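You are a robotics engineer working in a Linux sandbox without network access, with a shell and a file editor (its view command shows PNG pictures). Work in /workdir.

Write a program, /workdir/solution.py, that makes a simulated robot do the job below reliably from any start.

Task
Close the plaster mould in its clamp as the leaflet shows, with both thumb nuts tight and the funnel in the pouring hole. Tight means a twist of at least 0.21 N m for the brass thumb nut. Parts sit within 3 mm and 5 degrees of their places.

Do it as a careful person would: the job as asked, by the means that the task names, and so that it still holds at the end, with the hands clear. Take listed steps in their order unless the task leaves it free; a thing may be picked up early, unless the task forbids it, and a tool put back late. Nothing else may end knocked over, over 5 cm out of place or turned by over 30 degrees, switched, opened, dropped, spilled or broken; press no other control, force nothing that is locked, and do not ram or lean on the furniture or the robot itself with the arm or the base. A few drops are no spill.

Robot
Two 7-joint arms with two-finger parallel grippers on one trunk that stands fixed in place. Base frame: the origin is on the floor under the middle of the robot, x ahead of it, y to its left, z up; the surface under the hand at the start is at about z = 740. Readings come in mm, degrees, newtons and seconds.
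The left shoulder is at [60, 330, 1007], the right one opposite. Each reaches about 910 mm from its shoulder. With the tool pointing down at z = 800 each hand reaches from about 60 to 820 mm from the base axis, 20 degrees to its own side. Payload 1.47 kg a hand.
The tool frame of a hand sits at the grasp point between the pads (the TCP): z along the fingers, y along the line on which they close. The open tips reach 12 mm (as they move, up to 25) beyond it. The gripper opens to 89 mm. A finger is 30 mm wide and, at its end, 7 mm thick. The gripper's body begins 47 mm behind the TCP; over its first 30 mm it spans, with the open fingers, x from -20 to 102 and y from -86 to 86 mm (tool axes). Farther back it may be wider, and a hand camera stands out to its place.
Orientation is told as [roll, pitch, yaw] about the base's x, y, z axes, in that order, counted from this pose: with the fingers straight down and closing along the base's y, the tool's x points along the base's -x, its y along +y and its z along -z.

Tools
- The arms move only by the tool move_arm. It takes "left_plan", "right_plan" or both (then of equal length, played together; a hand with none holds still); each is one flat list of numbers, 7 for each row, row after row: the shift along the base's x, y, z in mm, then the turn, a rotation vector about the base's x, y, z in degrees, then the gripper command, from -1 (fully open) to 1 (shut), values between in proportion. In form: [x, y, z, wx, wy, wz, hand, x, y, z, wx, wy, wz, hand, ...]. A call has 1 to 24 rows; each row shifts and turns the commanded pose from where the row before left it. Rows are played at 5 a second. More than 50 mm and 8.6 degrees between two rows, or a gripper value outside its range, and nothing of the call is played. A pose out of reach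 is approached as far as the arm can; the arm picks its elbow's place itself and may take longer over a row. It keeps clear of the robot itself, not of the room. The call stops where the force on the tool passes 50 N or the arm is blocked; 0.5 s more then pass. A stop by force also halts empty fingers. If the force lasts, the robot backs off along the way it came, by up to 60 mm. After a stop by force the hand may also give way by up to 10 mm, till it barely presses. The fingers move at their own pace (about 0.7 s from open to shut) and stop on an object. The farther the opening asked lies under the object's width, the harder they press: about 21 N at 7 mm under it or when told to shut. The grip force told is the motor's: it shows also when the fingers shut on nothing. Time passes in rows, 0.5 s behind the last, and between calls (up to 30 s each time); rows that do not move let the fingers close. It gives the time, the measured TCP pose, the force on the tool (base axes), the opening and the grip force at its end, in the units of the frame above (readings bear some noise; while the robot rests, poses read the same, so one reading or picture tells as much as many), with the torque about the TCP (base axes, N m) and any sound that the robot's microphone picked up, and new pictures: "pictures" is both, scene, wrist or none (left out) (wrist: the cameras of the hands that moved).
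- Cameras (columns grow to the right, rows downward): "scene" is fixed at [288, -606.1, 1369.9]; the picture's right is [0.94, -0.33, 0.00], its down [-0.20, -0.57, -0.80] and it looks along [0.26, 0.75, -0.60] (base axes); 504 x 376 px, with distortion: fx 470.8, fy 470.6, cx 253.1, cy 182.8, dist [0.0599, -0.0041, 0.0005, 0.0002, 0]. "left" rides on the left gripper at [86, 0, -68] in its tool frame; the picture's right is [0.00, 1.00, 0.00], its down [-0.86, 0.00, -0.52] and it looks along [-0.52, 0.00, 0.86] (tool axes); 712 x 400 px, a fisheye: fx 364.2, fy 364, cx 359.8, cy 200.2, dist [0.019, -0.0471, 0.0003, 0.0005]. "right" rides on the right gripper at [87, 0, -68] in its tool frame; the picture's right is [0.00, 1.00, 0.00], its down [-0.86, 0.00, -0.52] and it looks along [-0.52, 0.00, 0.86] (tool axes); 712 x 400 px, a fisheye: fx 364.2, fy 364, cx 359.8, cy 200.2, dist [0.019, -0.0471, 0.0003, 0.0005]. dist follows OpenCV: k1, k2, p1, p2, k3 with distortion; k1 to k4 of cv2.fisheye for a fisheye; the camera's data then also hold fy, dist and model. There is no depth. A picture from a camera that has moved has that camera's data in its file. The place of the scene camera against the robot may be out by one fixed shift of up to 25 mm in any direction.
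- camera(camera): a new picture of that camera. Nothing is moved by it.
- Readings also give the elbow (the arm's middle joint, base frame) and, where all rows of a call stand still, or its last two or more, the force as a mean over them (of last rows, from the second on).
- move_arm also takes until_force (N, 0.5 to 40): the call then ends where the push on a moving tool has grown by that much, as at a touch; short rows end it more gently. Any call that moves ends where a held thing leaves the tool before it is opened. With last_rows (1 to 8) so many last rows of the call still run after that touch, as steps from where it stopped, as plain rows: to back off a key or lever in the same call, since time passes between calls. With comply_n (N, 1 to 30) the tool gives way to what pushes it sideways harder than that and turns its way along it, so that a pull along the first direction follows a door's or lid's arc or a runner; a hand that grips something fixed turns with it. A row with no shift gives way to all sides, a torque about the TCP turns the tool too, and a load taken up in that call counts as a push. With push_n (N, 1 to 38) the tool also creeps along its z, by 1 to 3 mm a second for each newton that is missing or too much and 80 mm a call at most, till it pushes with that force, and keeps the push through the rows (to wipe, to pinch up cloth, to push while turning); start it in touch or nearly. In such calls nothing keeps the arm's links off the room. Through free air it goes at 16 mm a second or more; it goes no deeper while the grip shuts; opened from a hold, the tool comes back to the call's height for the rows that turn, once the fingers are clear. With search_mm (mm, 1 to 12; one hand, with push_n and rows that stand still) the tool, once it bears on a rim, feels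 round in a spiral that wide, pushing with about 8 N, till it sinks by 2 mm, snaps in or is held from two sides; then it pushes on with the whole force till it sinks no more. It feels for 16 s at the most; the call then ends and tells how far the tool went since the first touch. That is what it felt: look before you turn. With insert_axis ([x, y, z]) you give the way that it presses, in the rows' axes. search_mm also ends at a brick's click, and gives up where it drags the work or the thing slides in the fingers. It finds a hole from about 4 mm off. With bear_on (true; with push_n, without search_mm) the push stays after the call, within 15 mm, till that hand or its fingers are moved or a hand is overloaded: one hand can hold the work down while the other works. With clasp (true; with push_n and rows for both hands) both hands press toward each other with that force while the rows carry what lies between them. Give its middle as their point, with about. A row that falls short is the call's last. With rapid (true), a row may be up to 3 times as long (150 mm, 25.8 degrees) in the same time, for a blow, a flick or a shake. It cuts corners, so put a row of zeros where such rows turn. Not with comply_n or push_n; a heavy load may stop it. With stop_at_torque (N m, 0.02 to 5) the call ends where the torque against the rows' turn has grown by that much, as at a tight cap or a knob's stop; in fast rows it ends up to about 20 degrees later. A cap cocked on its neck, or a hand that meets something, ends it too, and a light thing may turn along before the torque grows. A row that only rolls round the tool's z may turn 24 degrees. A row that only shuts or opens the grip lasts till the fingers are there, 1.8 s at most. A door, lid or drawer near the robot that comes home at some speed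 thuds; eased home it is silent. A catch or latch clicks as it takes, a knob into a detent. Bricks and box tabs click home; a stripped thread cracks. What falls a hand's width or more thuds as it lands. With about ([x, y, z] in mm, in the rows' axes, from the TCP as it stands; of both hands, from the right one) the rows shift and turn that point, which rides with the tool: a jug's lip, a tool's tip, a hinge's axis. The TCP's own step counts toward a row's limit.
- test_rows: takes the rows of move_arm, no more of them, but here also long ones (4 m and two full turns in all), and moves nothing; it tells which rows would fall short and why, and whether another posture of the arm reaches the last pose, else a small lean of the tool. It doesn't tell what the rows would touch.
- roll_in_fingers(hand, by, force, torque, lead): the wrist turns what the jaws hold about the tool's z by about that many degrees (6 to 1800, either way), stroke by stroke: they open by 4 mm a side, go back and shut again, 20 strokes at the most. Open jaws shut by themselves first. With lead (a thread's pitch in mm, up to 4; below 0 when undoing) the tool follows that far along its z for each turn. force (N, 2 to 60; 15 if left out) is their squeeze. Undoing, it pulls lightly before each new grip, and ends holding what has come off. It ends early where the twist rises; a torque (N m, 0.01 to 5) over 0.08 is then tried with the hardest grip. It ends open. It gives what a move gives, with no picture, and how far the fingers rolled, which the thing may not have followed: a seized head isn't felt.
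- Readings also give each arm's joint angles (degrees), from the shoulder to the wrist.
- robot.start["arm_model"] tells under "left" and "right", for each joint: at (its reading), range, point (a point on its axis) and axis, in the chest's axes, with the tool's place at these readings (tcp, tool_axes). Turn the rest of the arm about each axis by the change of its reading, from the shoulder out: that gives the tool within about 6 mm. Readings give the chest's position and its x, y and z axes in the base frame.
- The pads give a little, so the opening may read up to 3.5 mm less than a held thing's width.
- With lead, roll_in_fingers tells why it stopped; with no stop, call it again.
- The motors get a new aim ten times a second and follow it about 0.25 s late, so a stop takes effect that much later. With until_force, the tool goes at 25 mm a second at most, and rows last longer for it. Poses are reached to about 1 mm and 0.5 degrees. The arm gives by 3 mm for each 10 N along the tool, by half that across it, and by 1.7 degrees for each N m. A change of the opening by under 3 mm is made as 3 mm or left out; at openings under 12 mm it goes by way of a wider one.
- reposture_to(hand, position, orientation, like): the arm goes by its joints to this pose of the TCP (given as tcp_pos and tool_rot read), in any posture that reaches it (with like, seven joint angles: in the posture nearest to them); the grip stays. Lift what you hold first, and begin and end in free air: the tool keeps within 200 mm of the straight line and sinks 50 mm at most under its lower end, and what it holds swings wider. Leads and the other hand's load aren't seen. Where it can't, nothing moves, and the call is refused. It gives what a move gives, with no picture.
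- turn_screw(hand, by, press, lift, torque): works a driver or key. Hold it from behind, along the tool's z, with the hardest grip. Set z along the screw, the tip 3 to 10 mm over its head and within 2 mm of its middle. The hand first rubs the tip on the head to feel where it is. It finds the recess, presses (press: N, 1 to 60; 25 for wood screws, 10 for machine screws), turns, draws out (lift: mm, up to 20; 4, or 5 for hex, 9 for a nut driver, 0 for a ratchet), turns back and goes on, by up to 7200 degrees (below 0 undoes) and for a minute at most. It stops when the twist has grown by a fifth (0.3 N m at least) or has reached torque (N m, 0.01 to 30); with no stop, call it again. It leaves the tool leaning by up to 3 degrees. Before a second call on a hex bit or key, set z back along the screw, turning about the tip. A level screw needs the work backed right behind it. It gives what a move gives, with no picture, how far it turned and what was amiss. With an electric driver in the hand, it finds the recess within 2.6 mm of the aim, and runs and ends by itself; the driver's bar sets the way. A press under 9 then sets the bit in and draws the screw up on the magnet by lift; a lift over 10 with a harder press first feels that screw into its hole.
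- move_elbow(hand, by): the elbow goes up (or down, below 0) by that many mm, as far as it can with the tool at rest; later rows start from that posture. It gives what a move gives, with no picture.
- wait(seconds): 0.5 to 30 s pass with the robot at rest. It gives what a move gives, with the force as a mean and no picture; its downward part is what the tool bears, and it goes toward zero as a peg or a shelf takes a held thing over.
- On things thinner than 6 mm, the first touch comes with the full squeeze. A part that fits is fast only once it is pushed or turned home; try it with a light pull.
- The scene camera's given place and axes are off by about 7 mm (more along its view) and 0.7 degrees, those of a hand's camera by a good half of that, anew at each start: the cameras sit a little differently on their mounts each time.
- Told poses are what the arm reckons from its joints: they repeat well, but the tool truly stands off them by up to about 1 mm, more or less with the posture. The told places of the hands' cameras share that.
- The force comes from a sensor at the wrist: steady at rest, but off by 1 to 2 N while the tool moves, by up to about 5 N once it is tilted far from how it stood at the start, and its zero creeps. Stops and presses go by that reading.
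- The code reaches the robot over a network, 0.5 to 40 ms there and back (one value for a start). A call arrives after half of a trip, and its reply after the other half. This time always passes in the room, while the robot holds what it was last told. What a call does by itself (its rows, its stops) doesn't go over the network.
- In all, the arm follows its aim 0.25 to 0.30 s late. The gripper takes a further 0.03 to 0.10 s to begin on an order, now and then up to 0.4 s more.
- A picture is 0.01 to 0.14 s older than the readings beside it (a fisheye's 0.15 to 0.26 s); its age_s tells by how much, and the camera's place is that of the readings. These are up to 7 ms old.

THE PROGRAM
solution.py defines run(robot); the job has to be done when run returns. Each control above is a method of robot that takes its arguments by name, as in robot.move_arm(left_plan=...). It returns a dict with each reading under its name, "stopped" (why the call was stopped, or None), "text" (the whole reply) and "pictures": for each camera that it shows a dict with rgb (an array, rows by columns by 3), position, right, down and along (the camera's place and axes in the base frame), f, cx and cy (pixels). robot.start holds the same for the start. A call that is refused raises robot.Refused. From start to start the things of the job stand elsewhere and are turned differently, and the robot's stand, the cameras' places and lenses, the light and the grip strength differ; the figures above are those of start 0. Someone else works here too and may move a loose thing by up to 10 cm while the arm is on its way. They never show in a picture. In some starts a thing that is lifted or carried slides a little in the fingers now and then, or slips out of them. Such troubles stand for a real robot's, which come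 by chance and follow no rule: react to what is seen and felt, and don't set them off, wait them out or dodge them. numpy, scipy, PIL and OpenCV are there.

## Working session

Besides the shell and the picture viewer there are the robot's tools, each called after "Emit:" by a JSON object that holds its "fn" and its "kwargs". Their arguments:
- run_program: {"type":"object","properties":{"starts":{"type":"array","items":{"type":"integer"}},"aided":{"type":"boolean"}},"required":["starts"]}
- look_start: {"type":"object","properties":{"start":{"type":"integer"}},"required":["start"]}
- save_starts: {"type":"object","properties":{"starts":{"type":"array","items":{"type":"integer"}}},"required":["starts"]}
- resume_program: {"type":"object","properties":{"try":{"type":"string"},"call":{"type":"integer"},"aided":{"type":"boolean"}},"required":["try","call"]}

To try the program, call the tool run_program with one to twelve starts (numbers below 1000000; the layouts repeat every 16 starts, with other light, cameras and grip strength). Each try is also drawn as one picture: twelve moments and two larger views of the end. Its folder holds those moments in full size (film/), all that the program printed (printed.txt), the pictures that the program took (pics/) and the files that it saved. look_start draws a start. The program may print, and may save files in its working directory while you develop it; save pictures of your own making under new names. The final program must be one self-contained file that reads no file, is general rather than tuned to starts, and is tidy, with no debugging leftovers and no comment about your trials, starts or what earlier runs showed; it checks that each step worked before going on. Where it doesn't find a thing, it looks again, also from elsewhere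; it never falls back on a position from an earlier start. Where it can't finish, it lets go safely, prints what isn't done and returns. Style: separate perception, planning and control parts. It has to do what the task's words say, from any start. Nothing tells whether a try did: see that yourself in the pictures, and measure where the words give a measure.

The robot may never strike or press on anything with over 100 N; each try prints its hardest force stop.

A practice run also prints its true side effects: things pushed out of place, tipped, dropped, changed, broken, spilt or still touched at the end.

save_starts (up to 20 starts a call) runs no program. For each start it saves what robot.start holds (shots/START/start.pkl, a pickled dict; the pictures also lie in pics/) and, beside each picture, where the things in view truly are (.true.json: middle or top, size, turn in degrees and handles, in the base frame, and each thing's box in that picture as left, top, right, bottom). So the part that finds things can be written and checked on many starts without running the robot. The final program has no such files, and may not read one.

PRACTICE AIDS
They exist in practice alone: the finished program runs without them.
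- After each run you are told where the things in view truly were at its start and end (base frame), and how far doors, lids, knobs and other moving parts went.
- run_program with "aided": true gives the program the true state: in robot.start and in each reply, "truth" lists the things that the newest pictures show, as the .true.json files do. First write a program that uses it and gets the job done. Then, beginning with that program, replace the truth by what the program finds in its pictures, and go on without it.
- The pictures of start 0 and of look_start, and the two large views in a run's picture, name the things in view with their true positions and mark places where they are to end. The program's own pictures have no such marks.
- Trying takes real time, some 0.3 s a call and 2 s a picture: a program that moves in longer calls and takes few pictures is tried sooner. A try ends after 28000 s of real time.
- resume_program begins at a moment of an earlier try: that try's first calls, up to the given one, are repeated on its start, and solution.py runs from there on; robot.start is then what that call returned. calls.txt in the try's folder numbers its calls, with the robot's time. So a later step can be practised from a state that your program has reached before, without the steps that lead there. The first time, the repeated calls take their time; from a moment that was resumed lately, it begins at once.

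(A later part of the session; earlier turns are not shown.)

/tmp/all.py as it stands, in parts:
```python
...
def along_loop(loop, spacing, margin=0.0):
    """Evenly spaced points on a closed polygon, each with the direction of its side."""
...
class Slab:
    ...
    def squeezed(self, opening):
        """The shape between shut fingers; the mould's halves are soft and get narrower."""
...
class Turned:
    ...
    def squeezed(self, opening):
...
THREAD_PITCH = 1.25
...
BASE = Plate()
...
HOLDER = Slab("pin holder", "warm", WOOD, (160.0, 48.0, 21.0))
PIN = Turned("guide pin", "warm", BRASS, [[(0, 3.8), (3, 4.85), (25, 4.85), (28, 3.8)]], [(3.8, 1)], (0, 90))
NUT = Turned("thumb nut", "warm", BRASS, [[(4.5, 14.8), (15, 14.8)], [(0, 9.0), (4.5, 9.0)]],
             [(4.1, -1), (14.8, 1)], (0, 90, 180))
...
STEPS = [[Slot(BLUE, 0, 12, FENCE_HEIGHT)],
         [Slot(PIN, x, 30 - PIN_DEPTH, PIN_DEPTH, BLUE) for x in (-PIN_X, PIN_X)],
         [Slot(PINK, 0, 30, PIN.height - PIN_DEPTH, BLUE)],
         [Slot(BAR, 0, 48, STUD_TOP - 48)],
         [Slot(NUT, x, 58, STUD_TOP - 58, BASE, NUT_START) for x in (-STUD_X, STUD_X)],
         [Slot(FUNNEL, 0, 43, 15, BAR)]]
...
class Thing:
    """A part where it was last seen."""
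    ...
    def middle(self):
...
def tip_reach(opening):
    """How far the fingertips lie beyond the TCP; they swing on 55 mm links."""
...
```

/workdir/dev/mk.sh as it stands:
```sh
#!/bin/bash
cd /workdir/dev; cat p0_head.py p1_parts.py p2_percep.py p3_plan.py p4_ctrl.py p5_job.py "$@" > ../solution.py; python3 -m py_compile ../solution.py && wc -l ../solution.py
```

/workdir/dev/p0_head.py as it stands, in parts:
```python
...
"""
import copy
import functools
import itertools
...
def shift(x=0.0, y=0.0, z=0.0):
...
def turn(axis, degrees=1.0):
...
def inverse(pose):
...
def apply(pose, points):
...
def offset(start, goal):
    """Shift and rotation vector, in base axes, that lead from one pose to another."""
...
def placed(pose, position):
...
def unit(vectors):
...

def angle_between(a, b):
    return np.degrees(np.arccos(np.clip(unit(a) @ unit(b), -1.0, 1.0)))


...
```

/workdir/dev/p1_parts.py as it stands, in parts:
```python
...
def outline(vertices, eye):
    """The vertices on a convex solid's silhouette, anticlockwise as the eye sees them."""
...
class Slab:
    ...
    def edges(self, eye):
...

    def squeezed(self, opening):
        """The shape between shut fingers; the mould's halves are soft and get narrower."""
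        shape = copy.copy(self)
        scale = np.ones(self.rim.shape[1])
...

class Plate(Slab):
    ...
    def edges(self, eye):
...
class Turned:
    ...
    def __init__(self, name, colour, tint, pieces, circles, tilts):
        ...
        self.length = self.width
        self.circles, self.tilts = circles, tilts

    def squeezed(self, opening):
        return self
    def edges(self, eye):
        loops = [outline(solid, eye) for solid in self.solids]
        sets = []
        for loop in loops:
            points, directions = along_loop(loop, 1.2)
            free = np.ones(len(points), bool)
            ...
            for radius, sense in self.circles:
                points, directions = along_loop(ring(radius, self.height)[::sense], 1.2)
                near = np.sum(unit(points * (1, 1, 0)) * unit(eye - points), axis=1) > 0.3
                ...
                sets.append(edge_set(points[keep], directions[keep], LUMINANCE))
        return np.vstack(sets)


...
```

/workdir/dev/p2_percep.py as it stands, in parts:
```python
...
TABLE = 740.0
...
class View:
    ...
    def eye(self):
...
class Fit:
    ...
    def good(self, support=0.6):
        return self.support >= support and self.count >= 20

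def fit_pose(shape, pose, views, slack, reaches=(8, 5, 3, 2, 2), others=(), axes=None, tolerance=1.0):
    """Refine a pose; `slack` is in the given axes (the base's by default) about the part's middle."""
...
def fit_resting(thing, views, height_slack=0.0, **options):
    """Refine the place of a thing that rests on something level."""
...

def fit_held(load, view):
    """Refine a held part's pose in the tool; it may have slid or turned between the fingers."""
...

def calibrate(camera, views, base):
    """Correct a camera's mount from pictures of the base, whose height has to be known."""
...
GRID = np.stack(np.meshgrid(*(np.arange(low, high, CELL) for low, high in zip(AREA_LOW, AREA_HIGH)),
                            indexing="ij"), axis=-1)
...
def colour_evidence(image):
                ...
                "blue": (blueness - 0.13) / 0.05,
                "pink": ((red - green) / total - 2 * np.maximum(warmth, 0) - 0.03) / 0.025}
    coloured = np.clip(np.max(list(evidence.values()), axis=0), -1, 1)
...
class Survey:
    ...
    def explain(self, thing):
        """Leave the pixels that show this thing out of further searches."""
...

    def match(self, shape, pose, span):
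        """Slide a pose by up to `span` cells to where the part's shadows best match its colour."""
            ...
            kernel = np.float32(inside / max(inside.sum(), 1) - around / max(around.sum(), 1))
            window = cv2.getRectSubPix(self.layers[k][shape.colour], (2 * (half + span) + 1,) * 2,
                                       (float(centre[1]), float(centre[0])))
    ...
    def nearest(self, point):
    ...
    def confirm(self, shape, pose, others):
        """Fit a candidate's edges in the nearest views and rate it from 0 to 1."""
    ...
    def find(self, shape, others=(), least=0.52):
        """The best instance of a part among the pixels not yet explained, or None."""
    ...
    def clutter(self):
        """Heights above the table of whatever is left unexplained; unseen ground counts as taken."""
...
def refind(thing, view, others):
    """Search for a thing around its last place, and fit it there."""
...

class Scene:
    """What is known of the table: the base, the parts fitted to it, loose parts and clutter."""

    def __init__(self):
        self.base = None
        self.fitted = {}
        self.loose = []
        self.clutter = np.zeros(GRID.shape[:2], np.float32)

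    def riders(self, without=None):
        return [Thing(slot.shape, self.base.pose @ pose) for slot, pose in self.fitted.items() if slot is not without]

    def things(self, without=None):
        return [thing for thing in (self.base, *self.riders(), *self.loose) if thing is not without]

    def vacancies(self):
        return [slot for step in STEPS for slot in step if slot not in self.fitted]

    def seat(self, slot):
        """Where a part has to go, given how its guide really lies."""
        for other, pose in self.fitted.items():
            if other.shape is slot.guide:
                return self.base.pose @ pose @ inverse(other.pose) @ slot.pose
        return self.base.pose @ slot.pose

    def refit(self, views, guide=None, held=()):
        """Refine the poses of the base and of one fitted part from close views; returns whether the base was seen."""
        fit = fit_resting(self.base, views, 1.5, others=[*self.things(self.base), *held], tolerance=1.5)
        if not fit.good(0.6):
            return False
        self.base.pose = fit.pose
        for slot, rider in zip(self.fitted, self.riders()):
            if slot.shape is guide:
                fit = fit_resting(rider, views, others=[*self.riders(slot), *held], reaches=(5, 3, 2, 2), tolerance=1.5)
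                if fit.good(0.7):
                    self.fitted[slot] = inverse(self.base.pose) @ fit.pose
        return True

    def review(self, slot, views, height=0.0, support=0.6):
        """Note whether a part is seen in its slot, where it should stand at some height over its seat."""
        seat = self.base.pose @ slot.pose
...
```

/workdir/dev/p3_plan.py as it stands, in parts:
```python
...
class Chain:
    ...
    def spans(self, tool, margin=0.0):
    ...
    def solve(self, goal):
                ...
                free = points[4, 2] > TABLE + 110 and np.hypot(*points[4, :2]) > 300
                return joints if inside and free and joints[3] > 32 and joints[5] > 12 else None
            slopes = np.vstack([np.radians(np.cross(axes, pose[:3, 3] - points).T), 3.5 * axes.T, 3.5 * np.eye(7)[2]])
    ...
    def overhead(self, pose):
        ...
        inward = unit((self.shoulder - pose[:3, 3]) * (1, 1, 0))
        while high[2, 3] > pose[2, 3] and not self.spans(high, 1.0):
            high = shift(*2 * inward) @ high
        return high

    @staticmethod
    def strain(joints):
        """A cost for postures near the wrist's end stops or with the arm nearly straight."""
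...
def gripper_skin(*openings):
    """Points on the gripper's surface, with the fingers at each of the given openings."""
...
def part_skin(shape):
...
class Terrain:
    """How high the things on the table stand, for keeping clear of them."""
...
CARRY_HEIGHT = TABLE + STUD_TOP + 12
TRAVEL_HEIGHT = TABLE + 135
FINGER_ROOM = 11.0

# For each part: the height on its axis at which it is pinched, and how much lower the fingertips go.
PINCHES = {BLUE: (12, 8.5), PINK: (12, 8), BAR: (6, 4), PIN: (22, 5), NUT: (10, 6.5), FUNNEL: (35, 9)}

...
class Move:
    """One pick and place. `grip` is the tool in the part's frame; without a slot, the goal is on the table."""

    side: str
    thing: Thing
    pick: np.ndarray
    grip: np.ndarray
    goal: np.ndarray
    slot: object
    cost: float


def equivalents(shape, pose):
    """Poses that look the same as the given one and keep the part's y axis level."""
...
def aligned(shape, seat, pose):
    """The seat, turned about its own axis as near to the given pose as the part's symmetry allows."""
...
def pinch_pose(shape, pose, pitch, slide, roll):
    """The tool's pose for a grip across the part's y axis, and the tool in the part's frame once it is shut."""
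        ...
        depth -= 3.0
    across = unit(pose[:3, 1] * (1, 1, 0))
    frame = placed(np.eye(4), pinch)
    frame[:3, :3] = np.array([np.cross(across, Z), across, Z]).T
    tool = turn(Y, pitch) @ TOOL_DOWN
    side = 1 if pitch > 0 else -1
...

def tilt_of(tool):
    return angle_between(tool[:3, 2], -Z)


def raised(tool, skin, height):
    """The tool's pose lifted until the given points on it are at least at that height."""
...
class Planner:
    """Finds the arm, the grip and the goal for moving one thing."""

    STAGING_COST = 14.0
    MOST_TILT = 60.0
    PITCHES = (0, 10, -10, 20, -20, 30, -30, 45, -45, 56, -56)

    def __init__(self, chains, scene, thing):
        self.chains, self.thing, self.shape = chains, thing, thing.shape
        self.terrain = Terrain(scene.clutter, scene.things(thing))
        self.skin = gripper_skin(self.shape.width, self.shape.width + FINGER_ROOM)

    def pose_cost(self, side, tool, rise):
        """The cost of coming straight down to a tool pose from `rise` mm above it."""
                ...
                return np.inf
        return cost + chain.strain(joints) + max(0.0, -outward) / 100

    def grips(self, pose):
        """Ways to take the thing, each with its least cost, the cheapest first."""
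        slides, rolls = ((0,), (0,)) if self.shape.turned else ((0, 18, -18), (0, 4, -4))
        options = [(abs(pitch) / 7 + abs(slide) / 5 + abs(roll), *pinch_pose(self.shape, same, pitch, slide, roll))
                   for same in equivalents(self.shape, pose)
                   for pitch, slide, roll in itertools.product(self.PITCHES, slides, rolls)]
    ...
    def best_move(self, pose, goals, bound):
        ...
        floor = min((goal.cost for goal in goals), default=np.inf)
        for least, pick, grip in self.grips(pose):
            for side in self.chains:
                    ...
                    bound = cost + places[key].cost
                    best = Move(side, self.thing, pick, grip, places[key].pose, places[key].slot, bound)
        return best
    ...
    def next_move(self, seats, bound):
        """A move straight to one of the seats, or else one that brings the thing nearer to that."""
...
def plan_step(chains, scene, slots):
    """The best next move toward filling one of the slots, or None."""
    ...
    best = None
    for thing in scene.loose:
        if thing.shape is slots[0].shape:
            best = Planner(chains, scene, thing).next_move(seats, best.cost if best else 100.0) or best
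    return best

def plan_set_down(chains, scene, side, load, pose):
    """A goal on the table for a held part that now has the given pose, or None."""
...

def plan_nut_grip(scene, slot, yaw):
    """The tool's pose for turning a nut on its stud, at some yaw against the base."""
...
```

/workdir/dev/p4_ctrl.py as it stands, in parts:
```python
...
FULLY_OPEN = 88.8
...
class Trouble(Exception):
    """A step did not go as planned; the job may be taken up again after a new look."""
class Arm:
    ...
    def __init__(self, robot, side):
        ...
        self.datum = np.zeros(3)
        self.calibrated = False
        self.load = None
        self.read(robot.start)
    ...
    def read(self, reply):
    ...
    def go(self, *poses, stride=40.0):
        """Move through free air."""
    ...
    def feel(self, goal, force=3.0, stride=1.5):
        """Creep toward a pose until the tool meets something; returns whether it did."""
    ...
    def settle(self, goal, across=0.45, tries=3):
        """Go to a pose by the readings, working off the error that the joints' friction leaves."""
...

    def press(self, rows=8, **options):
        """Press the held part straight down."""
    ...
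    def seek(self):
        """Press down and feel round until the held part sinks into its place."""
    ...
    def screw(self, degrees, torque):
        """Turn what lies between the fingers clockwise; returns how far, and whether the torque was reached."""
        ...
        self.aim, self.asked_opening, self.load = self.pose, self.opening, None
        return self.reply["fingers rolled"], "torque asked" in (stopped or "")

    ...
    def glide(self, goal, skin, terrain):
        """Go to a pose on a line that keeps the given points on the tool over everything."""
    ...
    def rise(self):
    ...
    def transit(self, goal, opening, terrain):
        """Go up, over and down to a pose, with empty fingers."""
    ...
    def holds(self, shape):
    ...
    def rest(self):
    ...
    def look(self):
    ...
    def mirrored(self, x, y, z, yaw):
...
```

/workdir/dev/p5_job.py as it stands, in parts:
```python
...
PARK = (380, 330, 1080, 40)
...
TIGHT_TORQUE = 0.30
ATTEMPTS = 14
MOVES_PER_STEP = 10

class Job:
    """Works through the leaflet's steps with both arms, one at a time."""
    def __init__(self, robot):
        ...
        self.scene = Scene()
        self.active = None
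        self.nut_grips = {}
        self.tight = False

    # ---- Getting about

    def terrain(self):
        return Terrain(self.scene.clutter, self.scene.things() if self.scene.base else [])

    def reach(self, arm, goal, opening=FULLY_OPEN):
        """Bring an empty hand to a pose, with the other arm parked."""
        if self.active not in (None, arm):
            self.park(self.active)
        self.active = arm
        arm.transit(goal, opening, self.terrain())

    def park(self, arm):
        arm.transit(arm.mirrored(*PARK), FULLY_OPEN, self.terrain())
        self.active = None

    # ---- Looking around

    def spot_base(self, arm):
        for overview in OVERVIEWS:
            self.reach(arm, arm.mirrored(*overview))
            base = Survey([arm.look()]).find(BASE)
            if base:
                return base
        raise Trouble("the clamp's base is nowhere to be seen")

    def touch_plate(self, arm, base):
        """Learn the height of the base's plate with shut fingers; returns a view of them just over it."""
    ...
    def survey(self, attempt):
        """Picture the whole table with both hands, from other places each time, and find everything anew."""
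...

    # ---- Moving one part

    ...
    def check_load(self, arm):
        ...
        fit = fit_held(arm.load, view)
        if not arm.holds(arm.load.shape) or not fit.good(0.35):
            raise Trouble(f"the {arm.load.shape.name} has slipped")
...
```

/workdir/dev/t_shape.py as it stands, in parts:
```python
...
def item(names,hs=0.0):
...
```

```bash
cd /workdir/dev; python3 - <<'E'
def sub(f,a,b):
    p=open(f).read(); assert p.count(a)==1,(f,p.count(a),a[:60]); open(f,'w').write(p.replace(a,b))
def between(f,a,z,b):
    p=open(f).read(); i=p.index(a); j=p.index(z,i) if z else len(p); open(f,'w').write(p[:i]+b+p[j:])
F='p2_percep.py'
sub(F,'''"pink": ((red - green) / total - 2 * np.maximum(warmth, 0) - 0.03) / 0.025}''','''"pink": (red - green - 2 * np.maximum(green - blue, 0) - 8) / 9}''')
between(F,'def fit_held(','def calibrate(','''def least_support(shape):
    """The share of a part's edges that has to be confirmed; a pin mirrors the dark mat and shows few."""
    return 0.4 if shape is PIN else 0.6


def fit_held(load, view, others=()):
    """Find a held part's pose in the tool; it may have slid down or tipped between the fingers."""
    shape, pinch = load.shape.squeezed(view.opening), shift(z=tip_reach(view.opening) - 5)
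    axes = level_frame(view.tool)
    drift, sway = (0.2, 0.2) if shape.turned else (2.0, 2.0)
    best, best_merit = None, -1.0
    for pitch, drop in itertools.product((0, 12, -12, 24, -24), (0, 4, 8)):
        start = shift(z=-drop) @ view.tool @ pinch @ turn(Y, pitch) @ inverse(pinch) @ load.pose
        slack = (1.0, 0.1, 2, 0.1, 4, 0.3) if pitch else (drift, 0.1, 2, 0.1, sway, 0.3)
        fit = fit_pose(shape, start, [view], slack, others=others, axes=axes, tolerance=1.5)
        merit = fit.support - 0.15 * bool(pitch) - 0.04 * bool(drop)
        if merit > best_merit:
            best, best_merit = fit, merit
        if best_merit > 0.9:
            break
    return Fit(inverse(view.tool) @ best.pose, best.support, best.count)


''')
sub(F,'''    def match(self, shape, pose, span):''','''    def match(self, shape, pose, span, colour=None):''')
sub(F,'''self.layers[k][shape.colour], (2''','''self.layers[k][colour or shape.colour], (2''')
between(F,'class Scene:',None,'''class Scene:
    """What is known of the table: the base, the parts fitted to it, loose parts and clutter."""

    def __init__(self):
        self.base = None
        self.fitted = {}
        self.loose = []
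        self.clutter = np.zeros(GRID.shape[:2], np.float32)
        self.mishaps = []

    def riders(self, without=None):
        return [Thing(slot.shape, self.base.pose @ pose) for slot, pose in self.fitted.items() if slot is not without]

    def things(self, without=None):
        """Everything known, but for one thing or the part in one slot."""
        return [thing for thing in (self.base, *self.riders(without), *self.loose) if thing not in (None, without)]

    def vacancies(self, slots=None):
        return [slot for slot in slots or itertools.chain(*STEPS) if slot not in self.fitted]

    def stock(self, shape):
        return [thing for thing in self.loose if thing.shape is shape]

    def seat(self, slot):
        """Where a part has to go, given how its guide really lies."""
        for other, pose in self.fitted.items():
            if other.shape is slot.guide:
                return self.base.pose @ pose @ inverse(other.pose) @ slot.pose
        return self.base.pose @ slot.pose

    def height(self, slot):
        """How far a fitted part stands over its seat."""
        return max(self.fitted[slot][2, 3] - slot.z, 0.0) if slot in self.fitted else 0.0

    def refit(self, views, guide=None, held=()):
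        """Refine the poses of the base and of one fitted part; returns whether the base was seen."""
        fit = fit_resting(self.base, views, 1.5, others=[*self.things(self.base), *held], tolerance=1.5)
        if not fit.good():
            return False
        self.base.pose = fit.pose
        for slot, rider in zip(self.fitted, self.riders()):
            if slot.shape is guide:
                others = [self.base, *self.riders(slot), *held]
                fit = fit_resting(rider, views, others=others, reaches=(5, 3, 2, 2), tolerance=1.5)
                if fit.good(0.7):
                    self.fitted[slot] = inverse(self.base.pose) @ fit.pose
        return True

    def review(self, slot, views):
        """Note, from close views, whether a part sits in its slot."""
        if not self.refit(views, held=[Thing(slot.shape, self.seat(slot))]):
            return False
        shape, seat = slot.shape, self.base.pose @ slot.pose
        fits = [fit_pose(shape, shift(z=height) @ seat, views, (2, 2, 3, 3, 3, 0 if shape.turned else 3),
                         others=self.things(slot), tolerance=1.5) for height in {0.0, slot.start / 2, slot.start}]
        fit = max(fits, key=lambda fit: fit.support)
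        error = apply(inverse(seat) @ fit.pose, shape.height / 2 * Z) - shape.height / 2 * Z
        level = angle_between(fit.pose[:3, 2], Z) < (4.5 if shape.turned else 1.8)
        if not (fit.good() and level and np.hypot(*error[:2]) < 2.5 and -3.0 < error[2] < slot.start + 2.0):
            self.fitted.pop(slot, None)
            return False
        self.fitted[slot] = shift(*error[:2], error[2] if slot.start else 0.0) @ slot.pose
        return True

    def relocate(self, survey):
        """Find the base in a survey, also if it was moved; returns whether it was seen."""
        last = self.base.pose
        if self.refit(survey.nearest(self.base.middle())):
            return True
        matches = [survey.match(BASE, last @ turn(Z, yaw), 80, "any") for yaw in range(-45, 46, 5)]
        rough = max(matches, key=lambda item: item[0])[1]
        self.base.pose = survey.confirm(BASE, survey.match(BASE, rough, 10, "any")[1], ())[1]
        if self.refit(survey.nearest(self.base.middle())):
            return True
        self.base.pose = last
        return False

    def update(self, survey):
        """Find everything anew in a survey; returns whether the base was seen."""
        self.loose = []
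        if not self.relocate(survey):
            return False
        for thing in self.things():
            survey.explain(thing)
        wanted = [slot.shape for slot in self.vacancies()] + [HOLDER]
        for shape in sorted(wanted, key=lambda shape: (shape.turned, shape is HOLDER, -shape.width)):
            thing = survey.find(shape, self.things())
            if thing:
                self.loose.append(thing)
                survey.explain(thing)
        self.clutter = survey.clutter()
        return True
''')
F='p0_head.py'
sub(F,'''def angle_between(''','''def level_frame(pose):
    """The frame at a pose's origin with its z up and its y as near to the pose's own as can be."""
    across = unit(pose[:3, 1] * (1, 1, 0))
    frame = pose.copy()
    frame[:3, :3] = np.array([np.cross(across, Z), across, Z]).T
    return frame


def angle_between(''')
F='p3_plan.py'
sub(F,'''return joints if inside and free and joints[3] > 32 and joints[5] > 12 else None''','''return joints if inside and free and joints[3] > 25 and joints[5] > 12 else None''')
sub(F,'''        while high[2, 3] > pose[2, 3] and not self.spans(high, 1.0):
            high = shift(*2 * inward) @ high
        return high
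''','''        for back in range(0, 61, 2) if high[2, 3] > pose[2, 3] else ():
            if self.spans(shift(*back * inward) @ high, 1.0):
                return shift(*back * inward) @ high
        return high
''')
sub(F,'PIN: (22, 5)','PIN: (22, 8)')
sub(F,'''    """One pick and place. `grip` is the tool in the part's frame; without a slot, the goal is on the table."""

    side: str
    thing: Thing
    pick: np.ndarray
    grip: np.ndarray
    goal: np.ndarray
    slot: object
    cost: float
''','''    """One pick and place. `pose` is the thing's, and `grip` is the tool in that frame once the fingers are shut."""

    side: str
    thing: Thing
    pose: np.ndarray
    pick: np.ndarray
    grip: np.ndarray
    goal: Goal
    cost: float
''')
sub(F,'''    across = unit(pose[:3, 1] * (1, 1, 0))
    frame = placed(np.eye(4), pinch)
    frame[:3, :3] = np.array([np.cross(across, Z), across, Z]).T
    tool = turn''','''    frame = level_frame(placed(pose, pinch))
    tool = turn''')
sub(F,'''def tilt_of(tool):
    return angle_between(tool[:3, 2], -Z)


''','')
sub(F,'''    def __init__(self, chains, scene, thing):
        self.chains, self.thing, self.shape = chains, thing, thing.shape
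        self.terrain = Terrain(scene.clutter, scene.things(thing))
''','''    def __init__(self, chains, scene, thing, slot=None):
        self.chains, self.thing, self.shape = chains, thing, thing.shape
        self.terrain = Terrain(scene.clutter, scene.things(slot or thing))
        self.mishaps = np.array(scene.mishaps).reshape(-1, 4, 4)
''')
sub(F,'''        return cost + chain.strain(joints) + max(0.0, -outward) / 100
''','''        gaps = np.abs(self.mishaps - tool)
        repeats = np.sum((gaps[:, :2, 3].max(axis=1) < 12) & (gaps[:, :3, :3].max(axis=(1, 2)) < 0.45))
        return cost + chain.strain(joints) + max(0.0, -outward) / 100 + self.MISHAP_COST * repeats
''')
sub(F,'''    STAGING_COST = 14.0
''','''    STAGING_COST = 14.0
    MISHAP_COST = 2.0  # for a pose like one in which something went wrong
''')
sub(F,'''        options = [(abs(pitch) / 7 + abs(slide) / 5 + abs(roll), *pinch_pose(self.shape, same, pitch, slide, roll))
''','''        options = [(abs(pitch) / 7 + abs(slide) / 5 + abs(roll), same,
                    *pinch_pose(self.shape, same, pitch, slide, roll))
''')
sub(F,'for least, pick, grip in self.grips(pose):','for least, same, pick, grip in self.grips(pose):')
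sub(F,'best = Move(side, self.thing, pick, grip, places[key].pose, places[key].slot, bound)','best = Move(side, self.thing, same, pick, grip, places[key], bound)')
sub(F,'''    for thing in scene.loose:
        if thing.shape is slots[0].shape:
            best = Planner(chains, scene, thing).next_move(seats, best.cost if best else 100.0) or best
''','''    for thing in scene.stock(slots[0].shape):
        best = Planner(chains, scene, thing).next_move(seats, best.cost if best else 100.0) or best
''')
between(F,'def plan_nut_grip',None,'''def plan_visit(chains, scene, slot):
    """The arm that best reaches the part in a slot, and its upright grip in the slot's frame; or None."""
    seat = scene.base.pose @ slot.pose
    planner = Planner(chains, scene, Thing(slot.shape, seat), slot)
    tools = [pinch_pose(slot.shape, same, 0, 0, 0)[0] for same in equivalents(slot.shape, seat)]
    cost, side, tool = min(((planner.pose_cost(side, tool, HOVER + slot.start), side, tool)
                            for side in chains for tool in tools), key=lambda option: option[0])
    return (side, inverse(seat) @ tool) if cost < np.inf else None
''')
sub(F,'''FINGER_ROOM = 11.0
''','''HOVER = 45.0
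FINGER_ROOM = 11.0
''')
F='p4_ctrl.py'
sub(F,'''        self.calibrated = False
''','''        self.calibrated = self.parked = False
''')
sub(F,'def press(self, rows=8,','def press(self, rows=14,')
sub(F,'''        return self.reply["fingers rolled"]''','''        return self.reply["fingers rolled"]''')
F='p5_job.py'
sub(F,'ATTEMPTS = 14\n','PATIENCE = 8  # setbacks in a row before the job is given up\n')
sub(F,'''        self.active = None
        self.nut_grips = {}
        self.tight = False
''','''        self.active = self.arms["left"]
        self.setbacks = (Trouble, robot.Refused)
        self.tight = False
''')
between(F,'    def terrain(self):','    # ---- Looking around','''    def terrain(self):
        return Terrain(self.scene.clutter, self.scene.things())

    def reach(self, arm, goal, opening=FULLY_OPEN):
        """Bring an empty hand to a pose, with the other arm parked."""
        self.park(*(other for other in self.arms.values() if other is not arm))
        self.active, arm.parked = arm, False
        arm.transit(goal, opening, self.terrain())

    def park(self, arm):
        if not arm.parked:
            arm.transit(arm.mirrored(*PARK), FULLY_OPEN, self.terrain())
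            arm.parked = True

    def visit(self, slot):
        """Bring an open hand over a slot; returns the arm and its grip in the slot's frame."""
        plan = plan_visit(self.chains, self.scene, slot)
        if plan is None:
            raise Trouble(f"the place of the {slot.shape.name} is out of reach")
        arm, grip = self.arms[plan[0]], plan[1]
        tool = shift(z=HOVER + self.scene.height(slot)) @ self.scene.base.pose @ slot.pose @ grip
        self.reach(arm, tool, slot.shape.width + FINGER_ROOM)
        return arm, grip

''')
between(F,'    # ---- Moving one part',None,'''    def inspect(self, arm, slot):
        """See from two heights whether the slot under the open hand has its part."""
        views = [arm.look()]
        arm.rise()
        return self.scene.review(slot, [*views, arm.look()])

    # ---- Moving one part

    def close_in(self, arm, move):
        """Bring open fingers around the move's thing; returns False if it lies so far off that it needs a new plan."""
        thing, shape = move.thing, move.thing.shape
        thing.pose, in_part = move.pose, inverse(move.pose) @ move.pick
        others = self.scene.things(thing)
        self.reach(arm, shift(z=CARRY_HEIGHT - TABLE) @ move.pick, shape.width + FINGER_ROOM)
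        above = arm.look()
        fit = refind(thing, above, others)
        if not fit.good(least_support(shape)):
            raise Trouble(f"the {shape.name} is not where it was")
        thing.pose = fit.pose
        if np.linalg.norm(offset(move.pose, fit.pose)) > 7:
            return False
        arm.settle(shift(z=HOVER) @ thing.pose @ in_part, 0.8, 2)
        if arm.feel(shift(z=0.7) @ thing.pose @ in_part, 4.0, 4.0):
            raise Trouble(f"a finger met something beside the {shape.name}")
        close = arm.look()
        options = dict(reaches=(7, 5, 3, 2, 2), others=others, tolerance=1.5)
        if not fit_resting(thing, [close], 1.5, **options).good(least_support(shape)):
            raise Trouble(f"the {shape.name} is not between the fingers")
        thing.pose = fit_resting(thing, [close, above], 1.5, **options).pose
        arm.settle(thing.pose @ in_part, 0.6, 2)
        return True

    def grasp(self, arm, move):
        """Shut the fingers, which centres the thing between them, and see how it then lies in the tool."""
        thing, shape = move.thing, move.thing.shape
        others = self.scene.things(thing)
        arm.grip(0)
        view = arm.look()
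        if not arm.holds(shape):
            arm.grip(shape.width + FINGER_ROOM)
            raise Trouble(f"the fingers did not close on the {shape.name}")
        held = placed(inverse(move.grip), apply(inverse(view.tool), thing.pose[:3, 3]) * (1, 0, 1))
        fit = fit_pose(shape.squeezed(arm.opening), view.tool @ held, [view], (1, 0.2, 0.1, 0.3, 0.3, 0.5),
                       (5, 3, 2, 2), others, level_frame(view.tool), 1.5)
        arm.load = Thing(shape, inverse(view.tool) @ fit.pose if fit.good(least_support(shape)) else held)
        self.scene.loose.remove(thing)

    def carry(self, arm, goal):
        """Lift the held part and bring it over its goal."""
        shape, held = arm.load.shape, arm.load.pose
        skin = np.vstack([gripper_skin(shape.width), apply(held, part_skin(shape))])
        arm.go(raised(arm.aim, skin, CARRY_HEIGHT), stride=15.0)
        arm.glide(raised(shift(z=25) @ goal @ inverse(held), skin, CARRY_HEIGHT), skin, self.terrain())

    def check_load(self, arm, view):
        """Follow how the held part lies in the fingers; returns whether it was seen there."""
        load = arm.load
        if not arm.holds(load.shape):
            raise Trouble(f"the {load.shape.name} has slipped")
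        fit = fit_held(load, view, self.scene.things())
        if not fit.good(0.6 * least_support(load.shape)):
            return False
        tipped, load.pose = angle_between(fit.pose[:3, 2], load.pose[:3, 2]), fit.pose
        if tipped > 7:
            raise Trouble(f"the {load.shape.name} has tipped between the fingers")
        return True

    def aim_at(self, arm, slot):
        """Look at the held part and at its seat; returns the tool's pose with the part seated."""
        view = arm.look()
        if not self.check_load(arm, view):
            raise Trouble(f"the {slot.shape.name} is not seen between the fingers")
        part = Thing(slot.shape, view.tool @ arm.load.pose)
        if not self.scene.refit([view], slot.guide, [part]):
            raise Trouble("the clamp is not where it was")
        return aligned(slot.shape, self.scene.seat(slot), part.pose) @ inverse(arm.load.pose)

    def shortfall(self, arm, slot):
        """How far the held part is above where it should come to rest, as a share of the whole way in."""
        bottom = (arm.pose @ arm.load.pose)[2, 3]
        return (bottom - self.scene.seat(slot)[2, 3] - slot.start) / min(slot.entry - slot.start, 7.0)

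    def lower_into(self, arm, slot):
        """Bring the held part down into its slot by sight, and by feel if it catches."""
        for _ in range(2):
            if arm.feel(shift(z=slot.entry + 8) @ self.aim_at(arm, slot), 5.0, 5.0):
                raise Trouble(f"something is in the way of the {slot.shape.name}")
            tool = self.aim_at(arm, slot)
            arm.settle(shift(z=slot.entry + 3) @ tool)
            arm.feel(shift(z=slot.start - 3) @ tool, 4.0, 1.2)
            arm.press()
            if self.shortfall(arm, slot) > 0.5:
                arm.seek()
            self.check_load(arm, arm.look())
            if self.shortfall(arm, slot) < 0.5:
                return
            arm.go(shift(z=slot.entry + 10) @ tool, stride=6.0)
        raise Trouble(f"the {slot.shape.name} does not go into its place")

    @staticmethod
    def release(arm, shape):
        arm.grip(shape.width + FINGER_ROOM)
        arm.load = None
        arm.go(shift(z=HOVER) @ arm.aim, stride=10.0)

    def leave(self, arm, slot):
        """Let go of a part in its slot, and see that it sits there."""
        self.release(arm, slot.shape)
        if not self.inspect(arm, slot):
            raise Trouble(f"the {slot.shape.name} does not sit in its place")

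    def let_down(self, arm):
        """Lower the held part until it rests on something, and let go."""
        lowest = apply(arm.aim, gripper_skin(arm.load.shape.width))[:, 2].min()
        arm.feel(shift(z=TABLE - lowest) @ arm.aim, 3.0, 1.0)
        self.release(arm, arm.load.shape)

    def set_down(self, arm, goal):
        """Put the held part on the table."""
        shape = arm.load.shape
        self.check_load(arm, arm.look())
        arm.feel(shift(z=8) @ goal @ inverse(arm.load.pose), 4.0, 4.0)
        self.let_down(arm)
        self.scene.loose.append(Thing(shape, goal))

    def perform(self, move):
        arm, slot = self.arms[move.side], move.goal.slot
        if not self.close_in(arm, move):
            return
        self.grasp(arm, move)
        self.carry(arm, move.goal.pose)
        if slot:
            self.lower_into(arm, slot)
            self.run_down(arm, slot.start)
            self.leave(arm, slot)
        else:
            self.set_down(arm, move.goal.pose)

    # ---- The nuts

    @staticmethod
    def run_down(arm, height):
        """Spin a nut down until it just meets the bar, which then stays level while the other one goes on."""
        while height > 0.4:
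            rolled, tight = arm.screw((height - 0.2) / THREAD_PITCH * 360, TIGHT_TORQUE)
            if tight or rolled < 6:
                return
            height -= rolled / 360 * THREAD_PITCH

    def straddle(self, slot):
        """Bring open fingers around a nut on its stud; returns the arm."""
        arm, grip = self.visit(slot)
        if not self.scene.review(slot, [arm.look()]):
            raise Trouble("a nut is not on its stud")
        tool = shift(z=self.scene.height(slot) + 0.5) @ self.scene.base.pose @ slot.pose @ grip
        arm.settle(shift(z=18) @ tool, 0.8, 2)
        if arm.feel(tool, 4.0, 3.0):
            raise Trouble("a finger met something beside a nut")
        arm.settle(tool)
        return arm

    def tighten(self, slots):
        """Tighten the nuts in turn, until one holds the torque without turning after the other was tightened."""
        for slot in slots:
            if self.scene.height(slot) > 2.0:
                arm = self.straddle(slot)
                self.run_down(arm, self.scene.height(slot))
                self.leave(arm, slot)
        other_tight = False
        for slot in itertools.islice(itertools.cycle(slots), 8):
            arm = self.straddle(slot)
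            rolled, tight = arm.screw(720, TIGHT_TORQUE)
            self.leave(arm, slot)
            tight = tight and self.scene.height(slot) < 2.5
            if tight and other_tight and rolled < 20:
                self.tight = True
                return
            other_tight = tight
        raise Trouble("the nuts do not get tight")

    # ---- The whole job

    def do_step(self, step):
        """Fill one step's slots. If parts are missing from the table, they may be in their slots already."""
        shape = step[0].shape
        if len(self.scene.stock(shape)) < len(self.scene.vacancies(step)):
            for slot in self.scene.vacancies(step):
                self.inspect(self.visit(slot)[0], slot)
        for _ in range(MOVES_PER_STEP):
            if not self.scene.vacancies(step):
                return
            move = plan_step(self.chains, self.scene, self.scene.vacancies(step))
            if move is None:
                raise Trouble(f"no {shape.name} is seen within reach")
            self.perform(move)
        raise Trouble(f"the {shape.name} does not get to its place")

    def empty_hand(self):
        """After a setback, put a part that is still held on the table, or else down where it is, and lift the hand."""
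        arm = self.active
        arm.rest()
        if arm.load and arm.opening > 3:
            goal = plan_set_down(self.chains, self.scene, arm.side, arm.load, arm.pose @ arm.load.pose)
            if goal is not None:
                with contextlib.suppress(*self.setbacks):
                    self.carry(arm, goal)
                    self.set_down(arm, goal)
        if arm.load and arm.opening > 3:
            self.let_down(arm)
        arm.load = None
        arm.rise()

    def work(self):
        """Do the job, with a new look at the table after each setback."""
        progress, last_progress = 0, 0
        for attempt in itertools.count():
            try:
                self.empty_hand()
                self.survey(attempt)
                for step in STEPS:
                    self.do_step(step)
                    if step[0].shape is NUT and not self.tight:
                        self.tighten(step[::-1])
                return
            except self.setbacks as setback:
                print(f"Setback: {setback}.")
                self.scene.mishaps.append(self.active.pose)
            if len(self.scene.fitted) > progress:
                progress, last_progress = len(self.scene.fitted), attempt
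            if attempt - last_progress >= PATIENCE:
                return

    def finish(self):
        """Take the hands away and tell how far the job got."""
        try:
            self.empty_hand()
            self.park(self.active)
        except self.setbacks as setback:
            print(f"The hands could not be taken away: {setback}.")
        undone = [f"a {slot.shape.name} is not in its place" for slot in self.scene.vacancies()]
        undone += [] if self.tight else ["the nuts are not tight"]
        print("Not done: " + "; ".join(undone) + "." if undone else "The mould is closed, clamped and has its funnel.")


def run(robot):
    job = Job(robot)
    job.work()
    job.finish()
''')
sub('p0_head.py','import copy\n','import contextlib\nimport copy\n')
E
cat > t_held.py <<'E'
exec(open('tlib.py').read())
import glob
# replay in-hand checks: the first of each pair of saved fits starts from the believed pose
for dname in sorted(glob.glob('../runs/023_start*')):
    out=[]
    for f in sorted(glob.glob(dname+'/f*.pkl')):
        raw=pickle.load(open(f,'rb'))
        if raw['axes'] is None or tuple(raw['slack'])!=(0.3,0.1,1,0.1,0.3,0.3): continue
        d=loadfit(f); v=d['v']; load_=Thing(d['shape'],inverse(v.tool)@d['pose']); t=time.time()
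        fit=fit_held(load_,v); mid=shift(z=d['shape'].height/2); o=offset(load_.pose@mid,fit.pose@mid)
        flag=np.linalg.norm(o)>1.0 or fit.support<0.45
        out.append(f"{f.split('/')[-1][1:8]}:{fit.support:.2f}"+(f"[x{o[0]:.1f} z{o[2]:.1f} p{o[4]:.0f}]" if flag else '')) if flag or d['shape'] is PIN else None
    print(dname[17:],' '.join(out),flush=True)
E
python3 t_held.py
```

```text
101 021_pin:0.73 025_pin:0.67 034_pin:0.78 038_pin:0.54 062_bar:0.82[x-0.5 z0.2 p-1] 065_bar:0.83[x-0.4 z0.3 p-1]
103 017_pin:0.71 021_pin:0.57 030_pin:0.79 034_pin:0.79 059_bar:0.93[x-0.6 z0.7 p-1] 070_nut:0.69[x0.0 z3.6 p-0]
104 025_pin:0.72 029_pin:0.81 038_pin:0.85[x-4.7 z9.6 p-17] 042_pin:0.61
105 017_pin:0.84 021_pin:0.89 030_pin:0.92 034_pin:0.96
106 017_pin:0.73 021_pin:0.75 030_pin:0.76 034_pin:0.88 038_pin:0.81 042_pin:0.80
107 050_pin:0.71[x-0.0 z1.5 p-0] 054_pin:0.72 068_pin:0.76 072_pin:0.71
109 017_pin:0.85 021_pin:0.83 036_pin:0.57 040_pin:0.51[x-1.4 z-0.6 p-3] 048_pin:0.43[x-0.0 z-0.2 p-0] 050_pin:0.60 058_pin:0.33[x0.0 z-0.2 p0] 060_pin:0.60 068_pin:0.40[x-0.0 z-0.2 p0] 070_pin:0.52 078_pin:0.44[x0.0 z1.1 p-0] 080_pin:0.59[x-0.0 z1.5 p-0] 088_pin:0.37[x0.0 z-0.2 p-0] 092_pin:0.41[x0.0 z0.0 p-0]
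110 027_pin:0.73 031_pin:0.79 040_pin:0.81 051_pin:0.78 056_pin:0.84 060_pin:0.83 069_pin:0.86[x0.3 z4.2 p0] 098_nut:0.73[x-0.0 z7.1 p0] 109_nut:0.76[x-0.3 z1.9 p-0]
111 014_blu:0.95[x-0.2 z5.0 p-0] 017_blu:0.93[x-0.6 z0.6 p-0] 025_pin:0.85 029_pin:0.79
112 017_pin:0.73 021_pin:0.64 047_pin:0.80 051_pin:0.83 076_bar:0.92[x-0.5 z5.2 p-1]
98 017_pin:0.39[x-0.0 z0.1 p-0] 021_pin:0.56 050_pin:0.51 054_pin:0.60
99 026_pin:0.81 030_pin:0.69 039_pin:0.00[x0.0 z0.0 p0] 041_pin:0.18[x-0.0 z-0.3 p0] 043_pin:0.20[x-0.0 z-0.2 p-0] 045_pin:0.20[x-0.0 z-0.3 p-0] 047_pin:0.21[x-0.0 z-0.2 p-0] 049_pin:0.21[x-0.0 z-0.3 p-0] 051_pin:0.21[x-0.0 z-0.4 p-0] 053_pin:0.21[x-0.0 z-0.3 p-0] 055_pin:0.21[x-0.0 z-0.4 p-0] 057_pin:0.20[x-0.0 z-0.2 p-0] 059_pin:0.21[x-0.0 z-0.3 p-0] 061_pin:0.21[x-0.0 z-0.4 p-0] 063_pin:0.20[x-0.0 z-0.3 p-0]
```

```bash
cd /workdir/dev; cat > /tmp/a.py <<'E'
exec(open('tlib.py').read())
tiles=[]
for run,n,ref in (('104','f038_pin',None),('106','f038_pin','f030_pin'),('98','f017_pin',None),('109','f058_pin',None)):
    d=loadfit(f'../runs/023_start{run}/{n}.pkl'); v=d['v']; held=inverse(v.tool)@d['pose']
    if ref: r=loadfit(f'../runs/023_start{run}/{ref}.pkl'); held=inverse(r['v'].tool)@r['pose']
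    res=[]; fp=fit_pose
    def rec(*a,**k):
        f=fp(*a,**k); res.append(f); return f
    fit_pose=rec; best=fit_held(Thing(PIN,held),v); fit_pose=fp
    mid=shift(z=14)
    print(run,' '.join('%.2f/%d(%.0f,%.0f,%.0f)'%(f.support,f.count,*offset(held@mid,inverse(v.tool)@f.pose@mid)[[0,2,4]]) for f in res))
    col=[]
    for pose in (res[0].pose,max(res[3:],key=lambda f:f.support).pose):
        im=overlay(v,PIN,pose,[],size=380); im=np.uint8(np.clip(im*1.4,0,255)); s=380/max(im.shape[:2]); im=cv2.resize(im,None,fx=s,fy=s); o=np.zeros((380,300,3),np.uint8); o[:im.shape[0],:min(300,im.shape[1])]=im[:380,:300]; col.append(o)
    tiles.append(np.vstack(col))
cv2.imwrite('/tmp/m.png',np.hstack(tiles))
E
python3 /tmp/a.py
```

```text
104 0.62/46(0,-0,-0) 0.70/52(-0,0,0) 0.41/31(-1,8,0) 0.40/30(2,0,12) 0.33/25(1,3,13) 0.29/22(1,8,12) 0.57/43(-2,-1,-10) 0.75/56(-3,5,-9) 0.75/52(-4,7,-12) 0.32/24(4,0,23) 0.28/21(3,3,25) 0.27/20(2,7,23) 0.48/30(-4,-2,-23) 0.66/41(-4,3,-22) 0.85/53(-5,10,-17)
106 0.77/58(-0,-0,0) 0.59/44(-0,3,0) 0.56/42(-0,6,0) 0.44/33(2,-1,12) 0.61/46(2,3,15) 0.53/40(1,7,12) 0.72/54(-1,2,-4) 0.81/61(-2,4,-7) 0.77/58(-2,6,-11) 0.36/27(4,-1,24) 0.42/31(4,3,24) 0.45/33(4,7,24) 0.62/42(-3,-0,-23) 0.59/41(-4,3,-21) 0.67/46(-3,9,-20)
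98 0.39/29(-0,0,-0) 0.39/29(-0,0,0) 0.13/10(-0,7,0) 0.36/27(2,-0,11) 0.32/24(1,2,14) 0.15/11(2,7,12) 0.38/28(-2,-0,-10) 0.18/13(-1,5,-11) 0.26/19(-2,7,-12) 0.26/19(4,-0,24) 0.24/18(3,2,25) 0.19/14(3,6,24) 0.38/26(-4,-1,-23) 0.27/18(-3,4,-25) 0.34/21(-3,8,-26)
109 0.33/25(0,-0,0) 0.33/25(-0,-0,0) 0.04/3(-0,8,-0) 0.17/13(2,1,10) 0.15/11(1,2,13) 0.00/0(2,8,12) 0.38/28(-2,-0,-7) 0.23/17(-1,5,-11) 0.25/19(-2,7,-13) 0.16/12(4,2,22) 0.11/8(3,3,24) 0.08/6(4,11,26) 0.17/12(-3,-2,-22) 0.21/14(-2,5,-22) 0.28/19(-3,8,-22)
```

View /tmp/m.png

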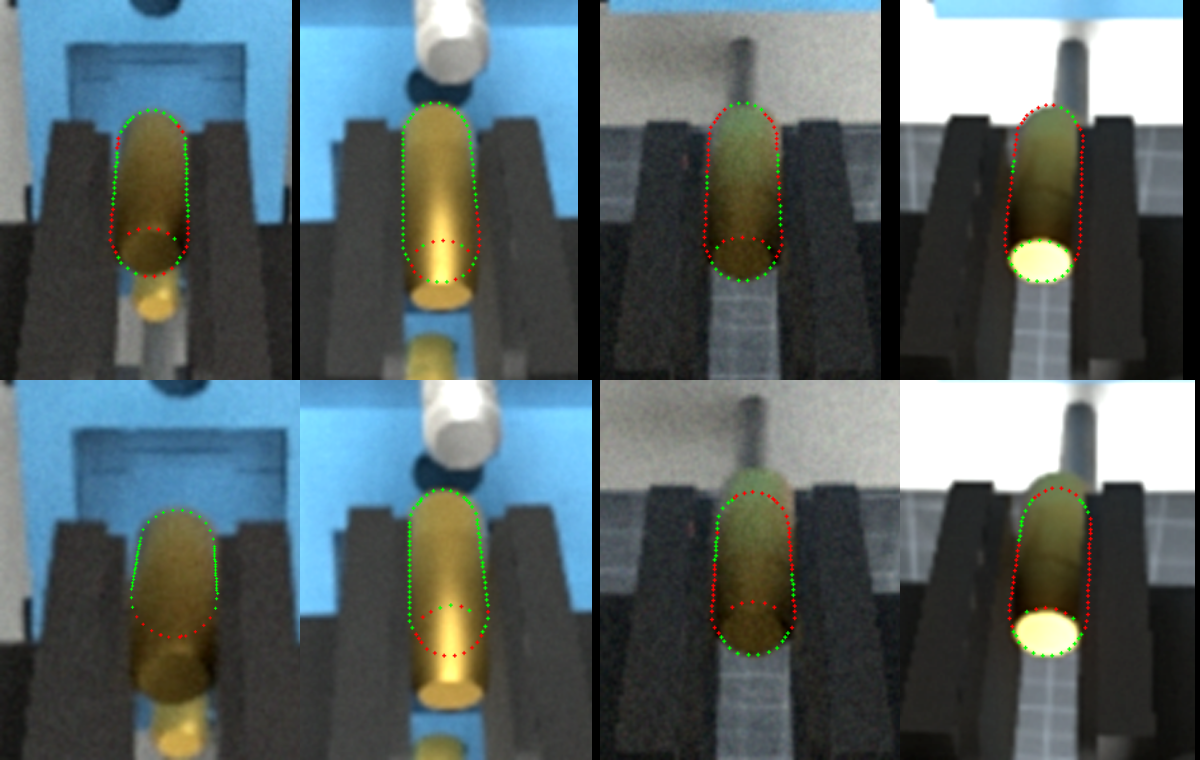

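```bash
cd /workdir/dev; cat > ed.py <<'E'
def sub(f,a,b):
    p=open(f).read(); assert p.count(a)==1,(f,p.count(a),a[:60]); open(f,'w').write(p.replace(a,b))
def between(f,a,z,b):
    p=open(f).read(); i=p.index(a); j=p.index(z,i) if z else len(p); open(f,'w').write(p[:i]+b+p[j:])
E
python3 - <<'E'
from ed import *
F='p2_percep.py'
between(F,'def fit_held(','def calibrate(','''def fit_held(load, view, others=()):
    """Find a held part's pose in the tool; it may have slid up or down between the fingers."""
    shape, axes = load.shape.held(view.opening), level_frame(view.tool)
    drift = 0.2 if shape.turned else 2.0
    best = None
    for drop in (0, 4, 8, -4, -8):
        fit = fit_pose(shape, shift(z=-drop) @ view.tool @ load.pose, [view], (drift, 0.1, 2, 0.1, drift, 0.3),
                       others=others, axes=axes, tolerance=1.5)
        if best is None or fit.support > best.support + 0.1:
            best = fit
    return Fit(inverse(view.tool) @ best.pose, best.support, best.count)


''')
sub(F,'self.count >= 20','self.count >= 15')
F='p1_parts.py'
sub(F,'''    def squeezed(self, opening):
        """The shape between''','''    def held(self, opening):
        """The shape between''')
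sub(F,'''    def squeezed(self, opening):
        return self
''','''    def held(self, opening):
        """The shape between shut fingers, which its sides mirror so that only its ends show well."""
        shape = copy.copy(self)
        shape.ends_only = True
        return shape
''')
sub(F,'''        self.circles, self.tilts = circles, tilts
''','''        self.circles, self.tilts = circles, tilts
        self.ends_only = False
''')
sub(F,'''        loops = [outline(solid, eye) for solid in self.solids]
''','''        loops = [outline(solid, eye) for solid in self.solids]
        spacing = 0.7 if self.ends_only else 1.2
''')
sub(F,'along_loop(loop, 1.2)','along_loop(loop, spacing)')
sub(F,'[::sense], 1.2)','[::sense], spacing)')
sub(F,'''        return np.vstack(sets)
''','''        edges = np.vstack(sets)
        return edges[np.abs(edges[:, 4]) > 0.5] if self.ends_only else edges
''')
F='p5_job.py'
sub(F,'shape.squeezed(arm.opening)','shape.held(arm.opening)')
sub(F,'''        tipped, load.pose = angle_between(fit.pose[:3, 2], load.pose[:3, 2]), fit.pose
        if tipped > 7:
            raise Trouble(f"the {load.shape.name} has tipped between the fingers")
''','''        change, load.pose = offset(view.tool @ load.pose, view.tool @ fit.pose), fit.pose
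        if change[2] > 2.5 or np.linalg.norm(change[3:]) > 7:
            raise Trouble(f"the {load.shape.name} has tipped between the fingers")
''')
sub(F,'fit.good(0.6 * least_support(load.shape))','fit.good(0.35)')
E
sed -i 's/fit.support<0.45/fit.support<0.6/' t_held.py; python3 t_held.py | cut -c1-420
```

```text
101 021_pin:0.97 025_pin:1.00 034_pin:0.70 038_pin:0.70 062_bar:0.82[x-0.5 z0.2 p-1] 065_bar:0.83[x-0.4 z0.3 p-1] 112_fun:0.53[x0.0 z0.1 p-0] 116_fun:0.50[x-0.1 z0.0 p-0]
103 017_pin:0.89 021_pin:1.00 030_pin:0.89 034_pin:1.00 059_bar:0.93[x-0.6 z0.7 p-1] 070_nut:0.84[x0.0 z3.6 p-0]
104 025_pin:0.71 029_pin:0.80 038_pin:0.51[x0.1 z-0.7 p0] 042_pin:0.66
105 017_pin:0.83 021_pin:0.83 030_pin:0.80 034_pin:0.83
106 017_pin:1.00 021_pin:1.00 030_pin:0.77 034_pin:0.71 038_pin:0.57[x0.0 z0.2 p0] 042_pin:0.57[x0.0 z-0.1 p0]
107 050_pin:0.71[x-0.0 z1.5 p-0] 054_pin:0.80 068_pin:0.69 072_pin:0.74
109 017_pin:0.83 021_pin:0.83 036_pin:1.00 040_pin:0.66[x-0.0 z-1.6 p-0] 048_pin:0.83 050_pin:1.00 058_pin:0.83 060_pin:1.00 068_pin:0.85 070_pin:0.88 078_pin:0.82[x0.0 z1.1 p-0] 080_pin:1.00[x-0.0 z1.2 p-0] 088_pin:0.83 092_pin:0.71
110 027_pin:0.54[x-0.0 z-0.4 p-0] 031_pin:0.77 040_pin:1.00 051_pin:1.00 056_pin:0.66 060_pin:0.86 069_pin:0.86[x0.3 z4.2 p0] 098_nut:0.83[x-0.0 z7.1 p0] 109_nut:0.90[x-0.4 z1.8 p-0]
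111 014_blu:0.95[x-0.2 z5.0 p-0] 017_blu:0.93[x-0.6 z0.6 p-0] 025_pin:0.66 029_pin:0.80
112 017_pin:1.00 021_pin:0.89 047_pin:0.69 051_pin:0.78 076_bar:0.92[x-0.5 z5.2 p-1]
98 017_pin:0.69 021_pin:0.69 050_pin:0.86 054_pin:0.89
99 026_pin:0.83 030_pin:0.86 039_pin:0.00[x0.0 z0.0 p0] 041_pin:0.33[x-0.0 z-0.3 p0] 043_pin:0.33[x-0.0 z-0.3 p0] 045_pin:0.33[x-0.0 z-0.4 p-0] 047_pin:0.33[x-0.0 z-0.2 p-0] 049_pin:0.33[x-0.0 z-0.4 p-0] 051_pin:0.33[x-0.0 z-0.4 p-0] 053_pin:0.33[x-0.0 z-0.4 p-0] 055_pin:0.33[x-0.0 z-0.4 p-0] 057_pin:0.33[x-0.0 z-0.2 p-0] 059_pin:0.33[x-0.0 z-0.4 p-0] 061_pin:0.33[x-0.0 z-0.4 p-0] 063_pin:0.33[x-0.0 z-0.4 p-0]
```

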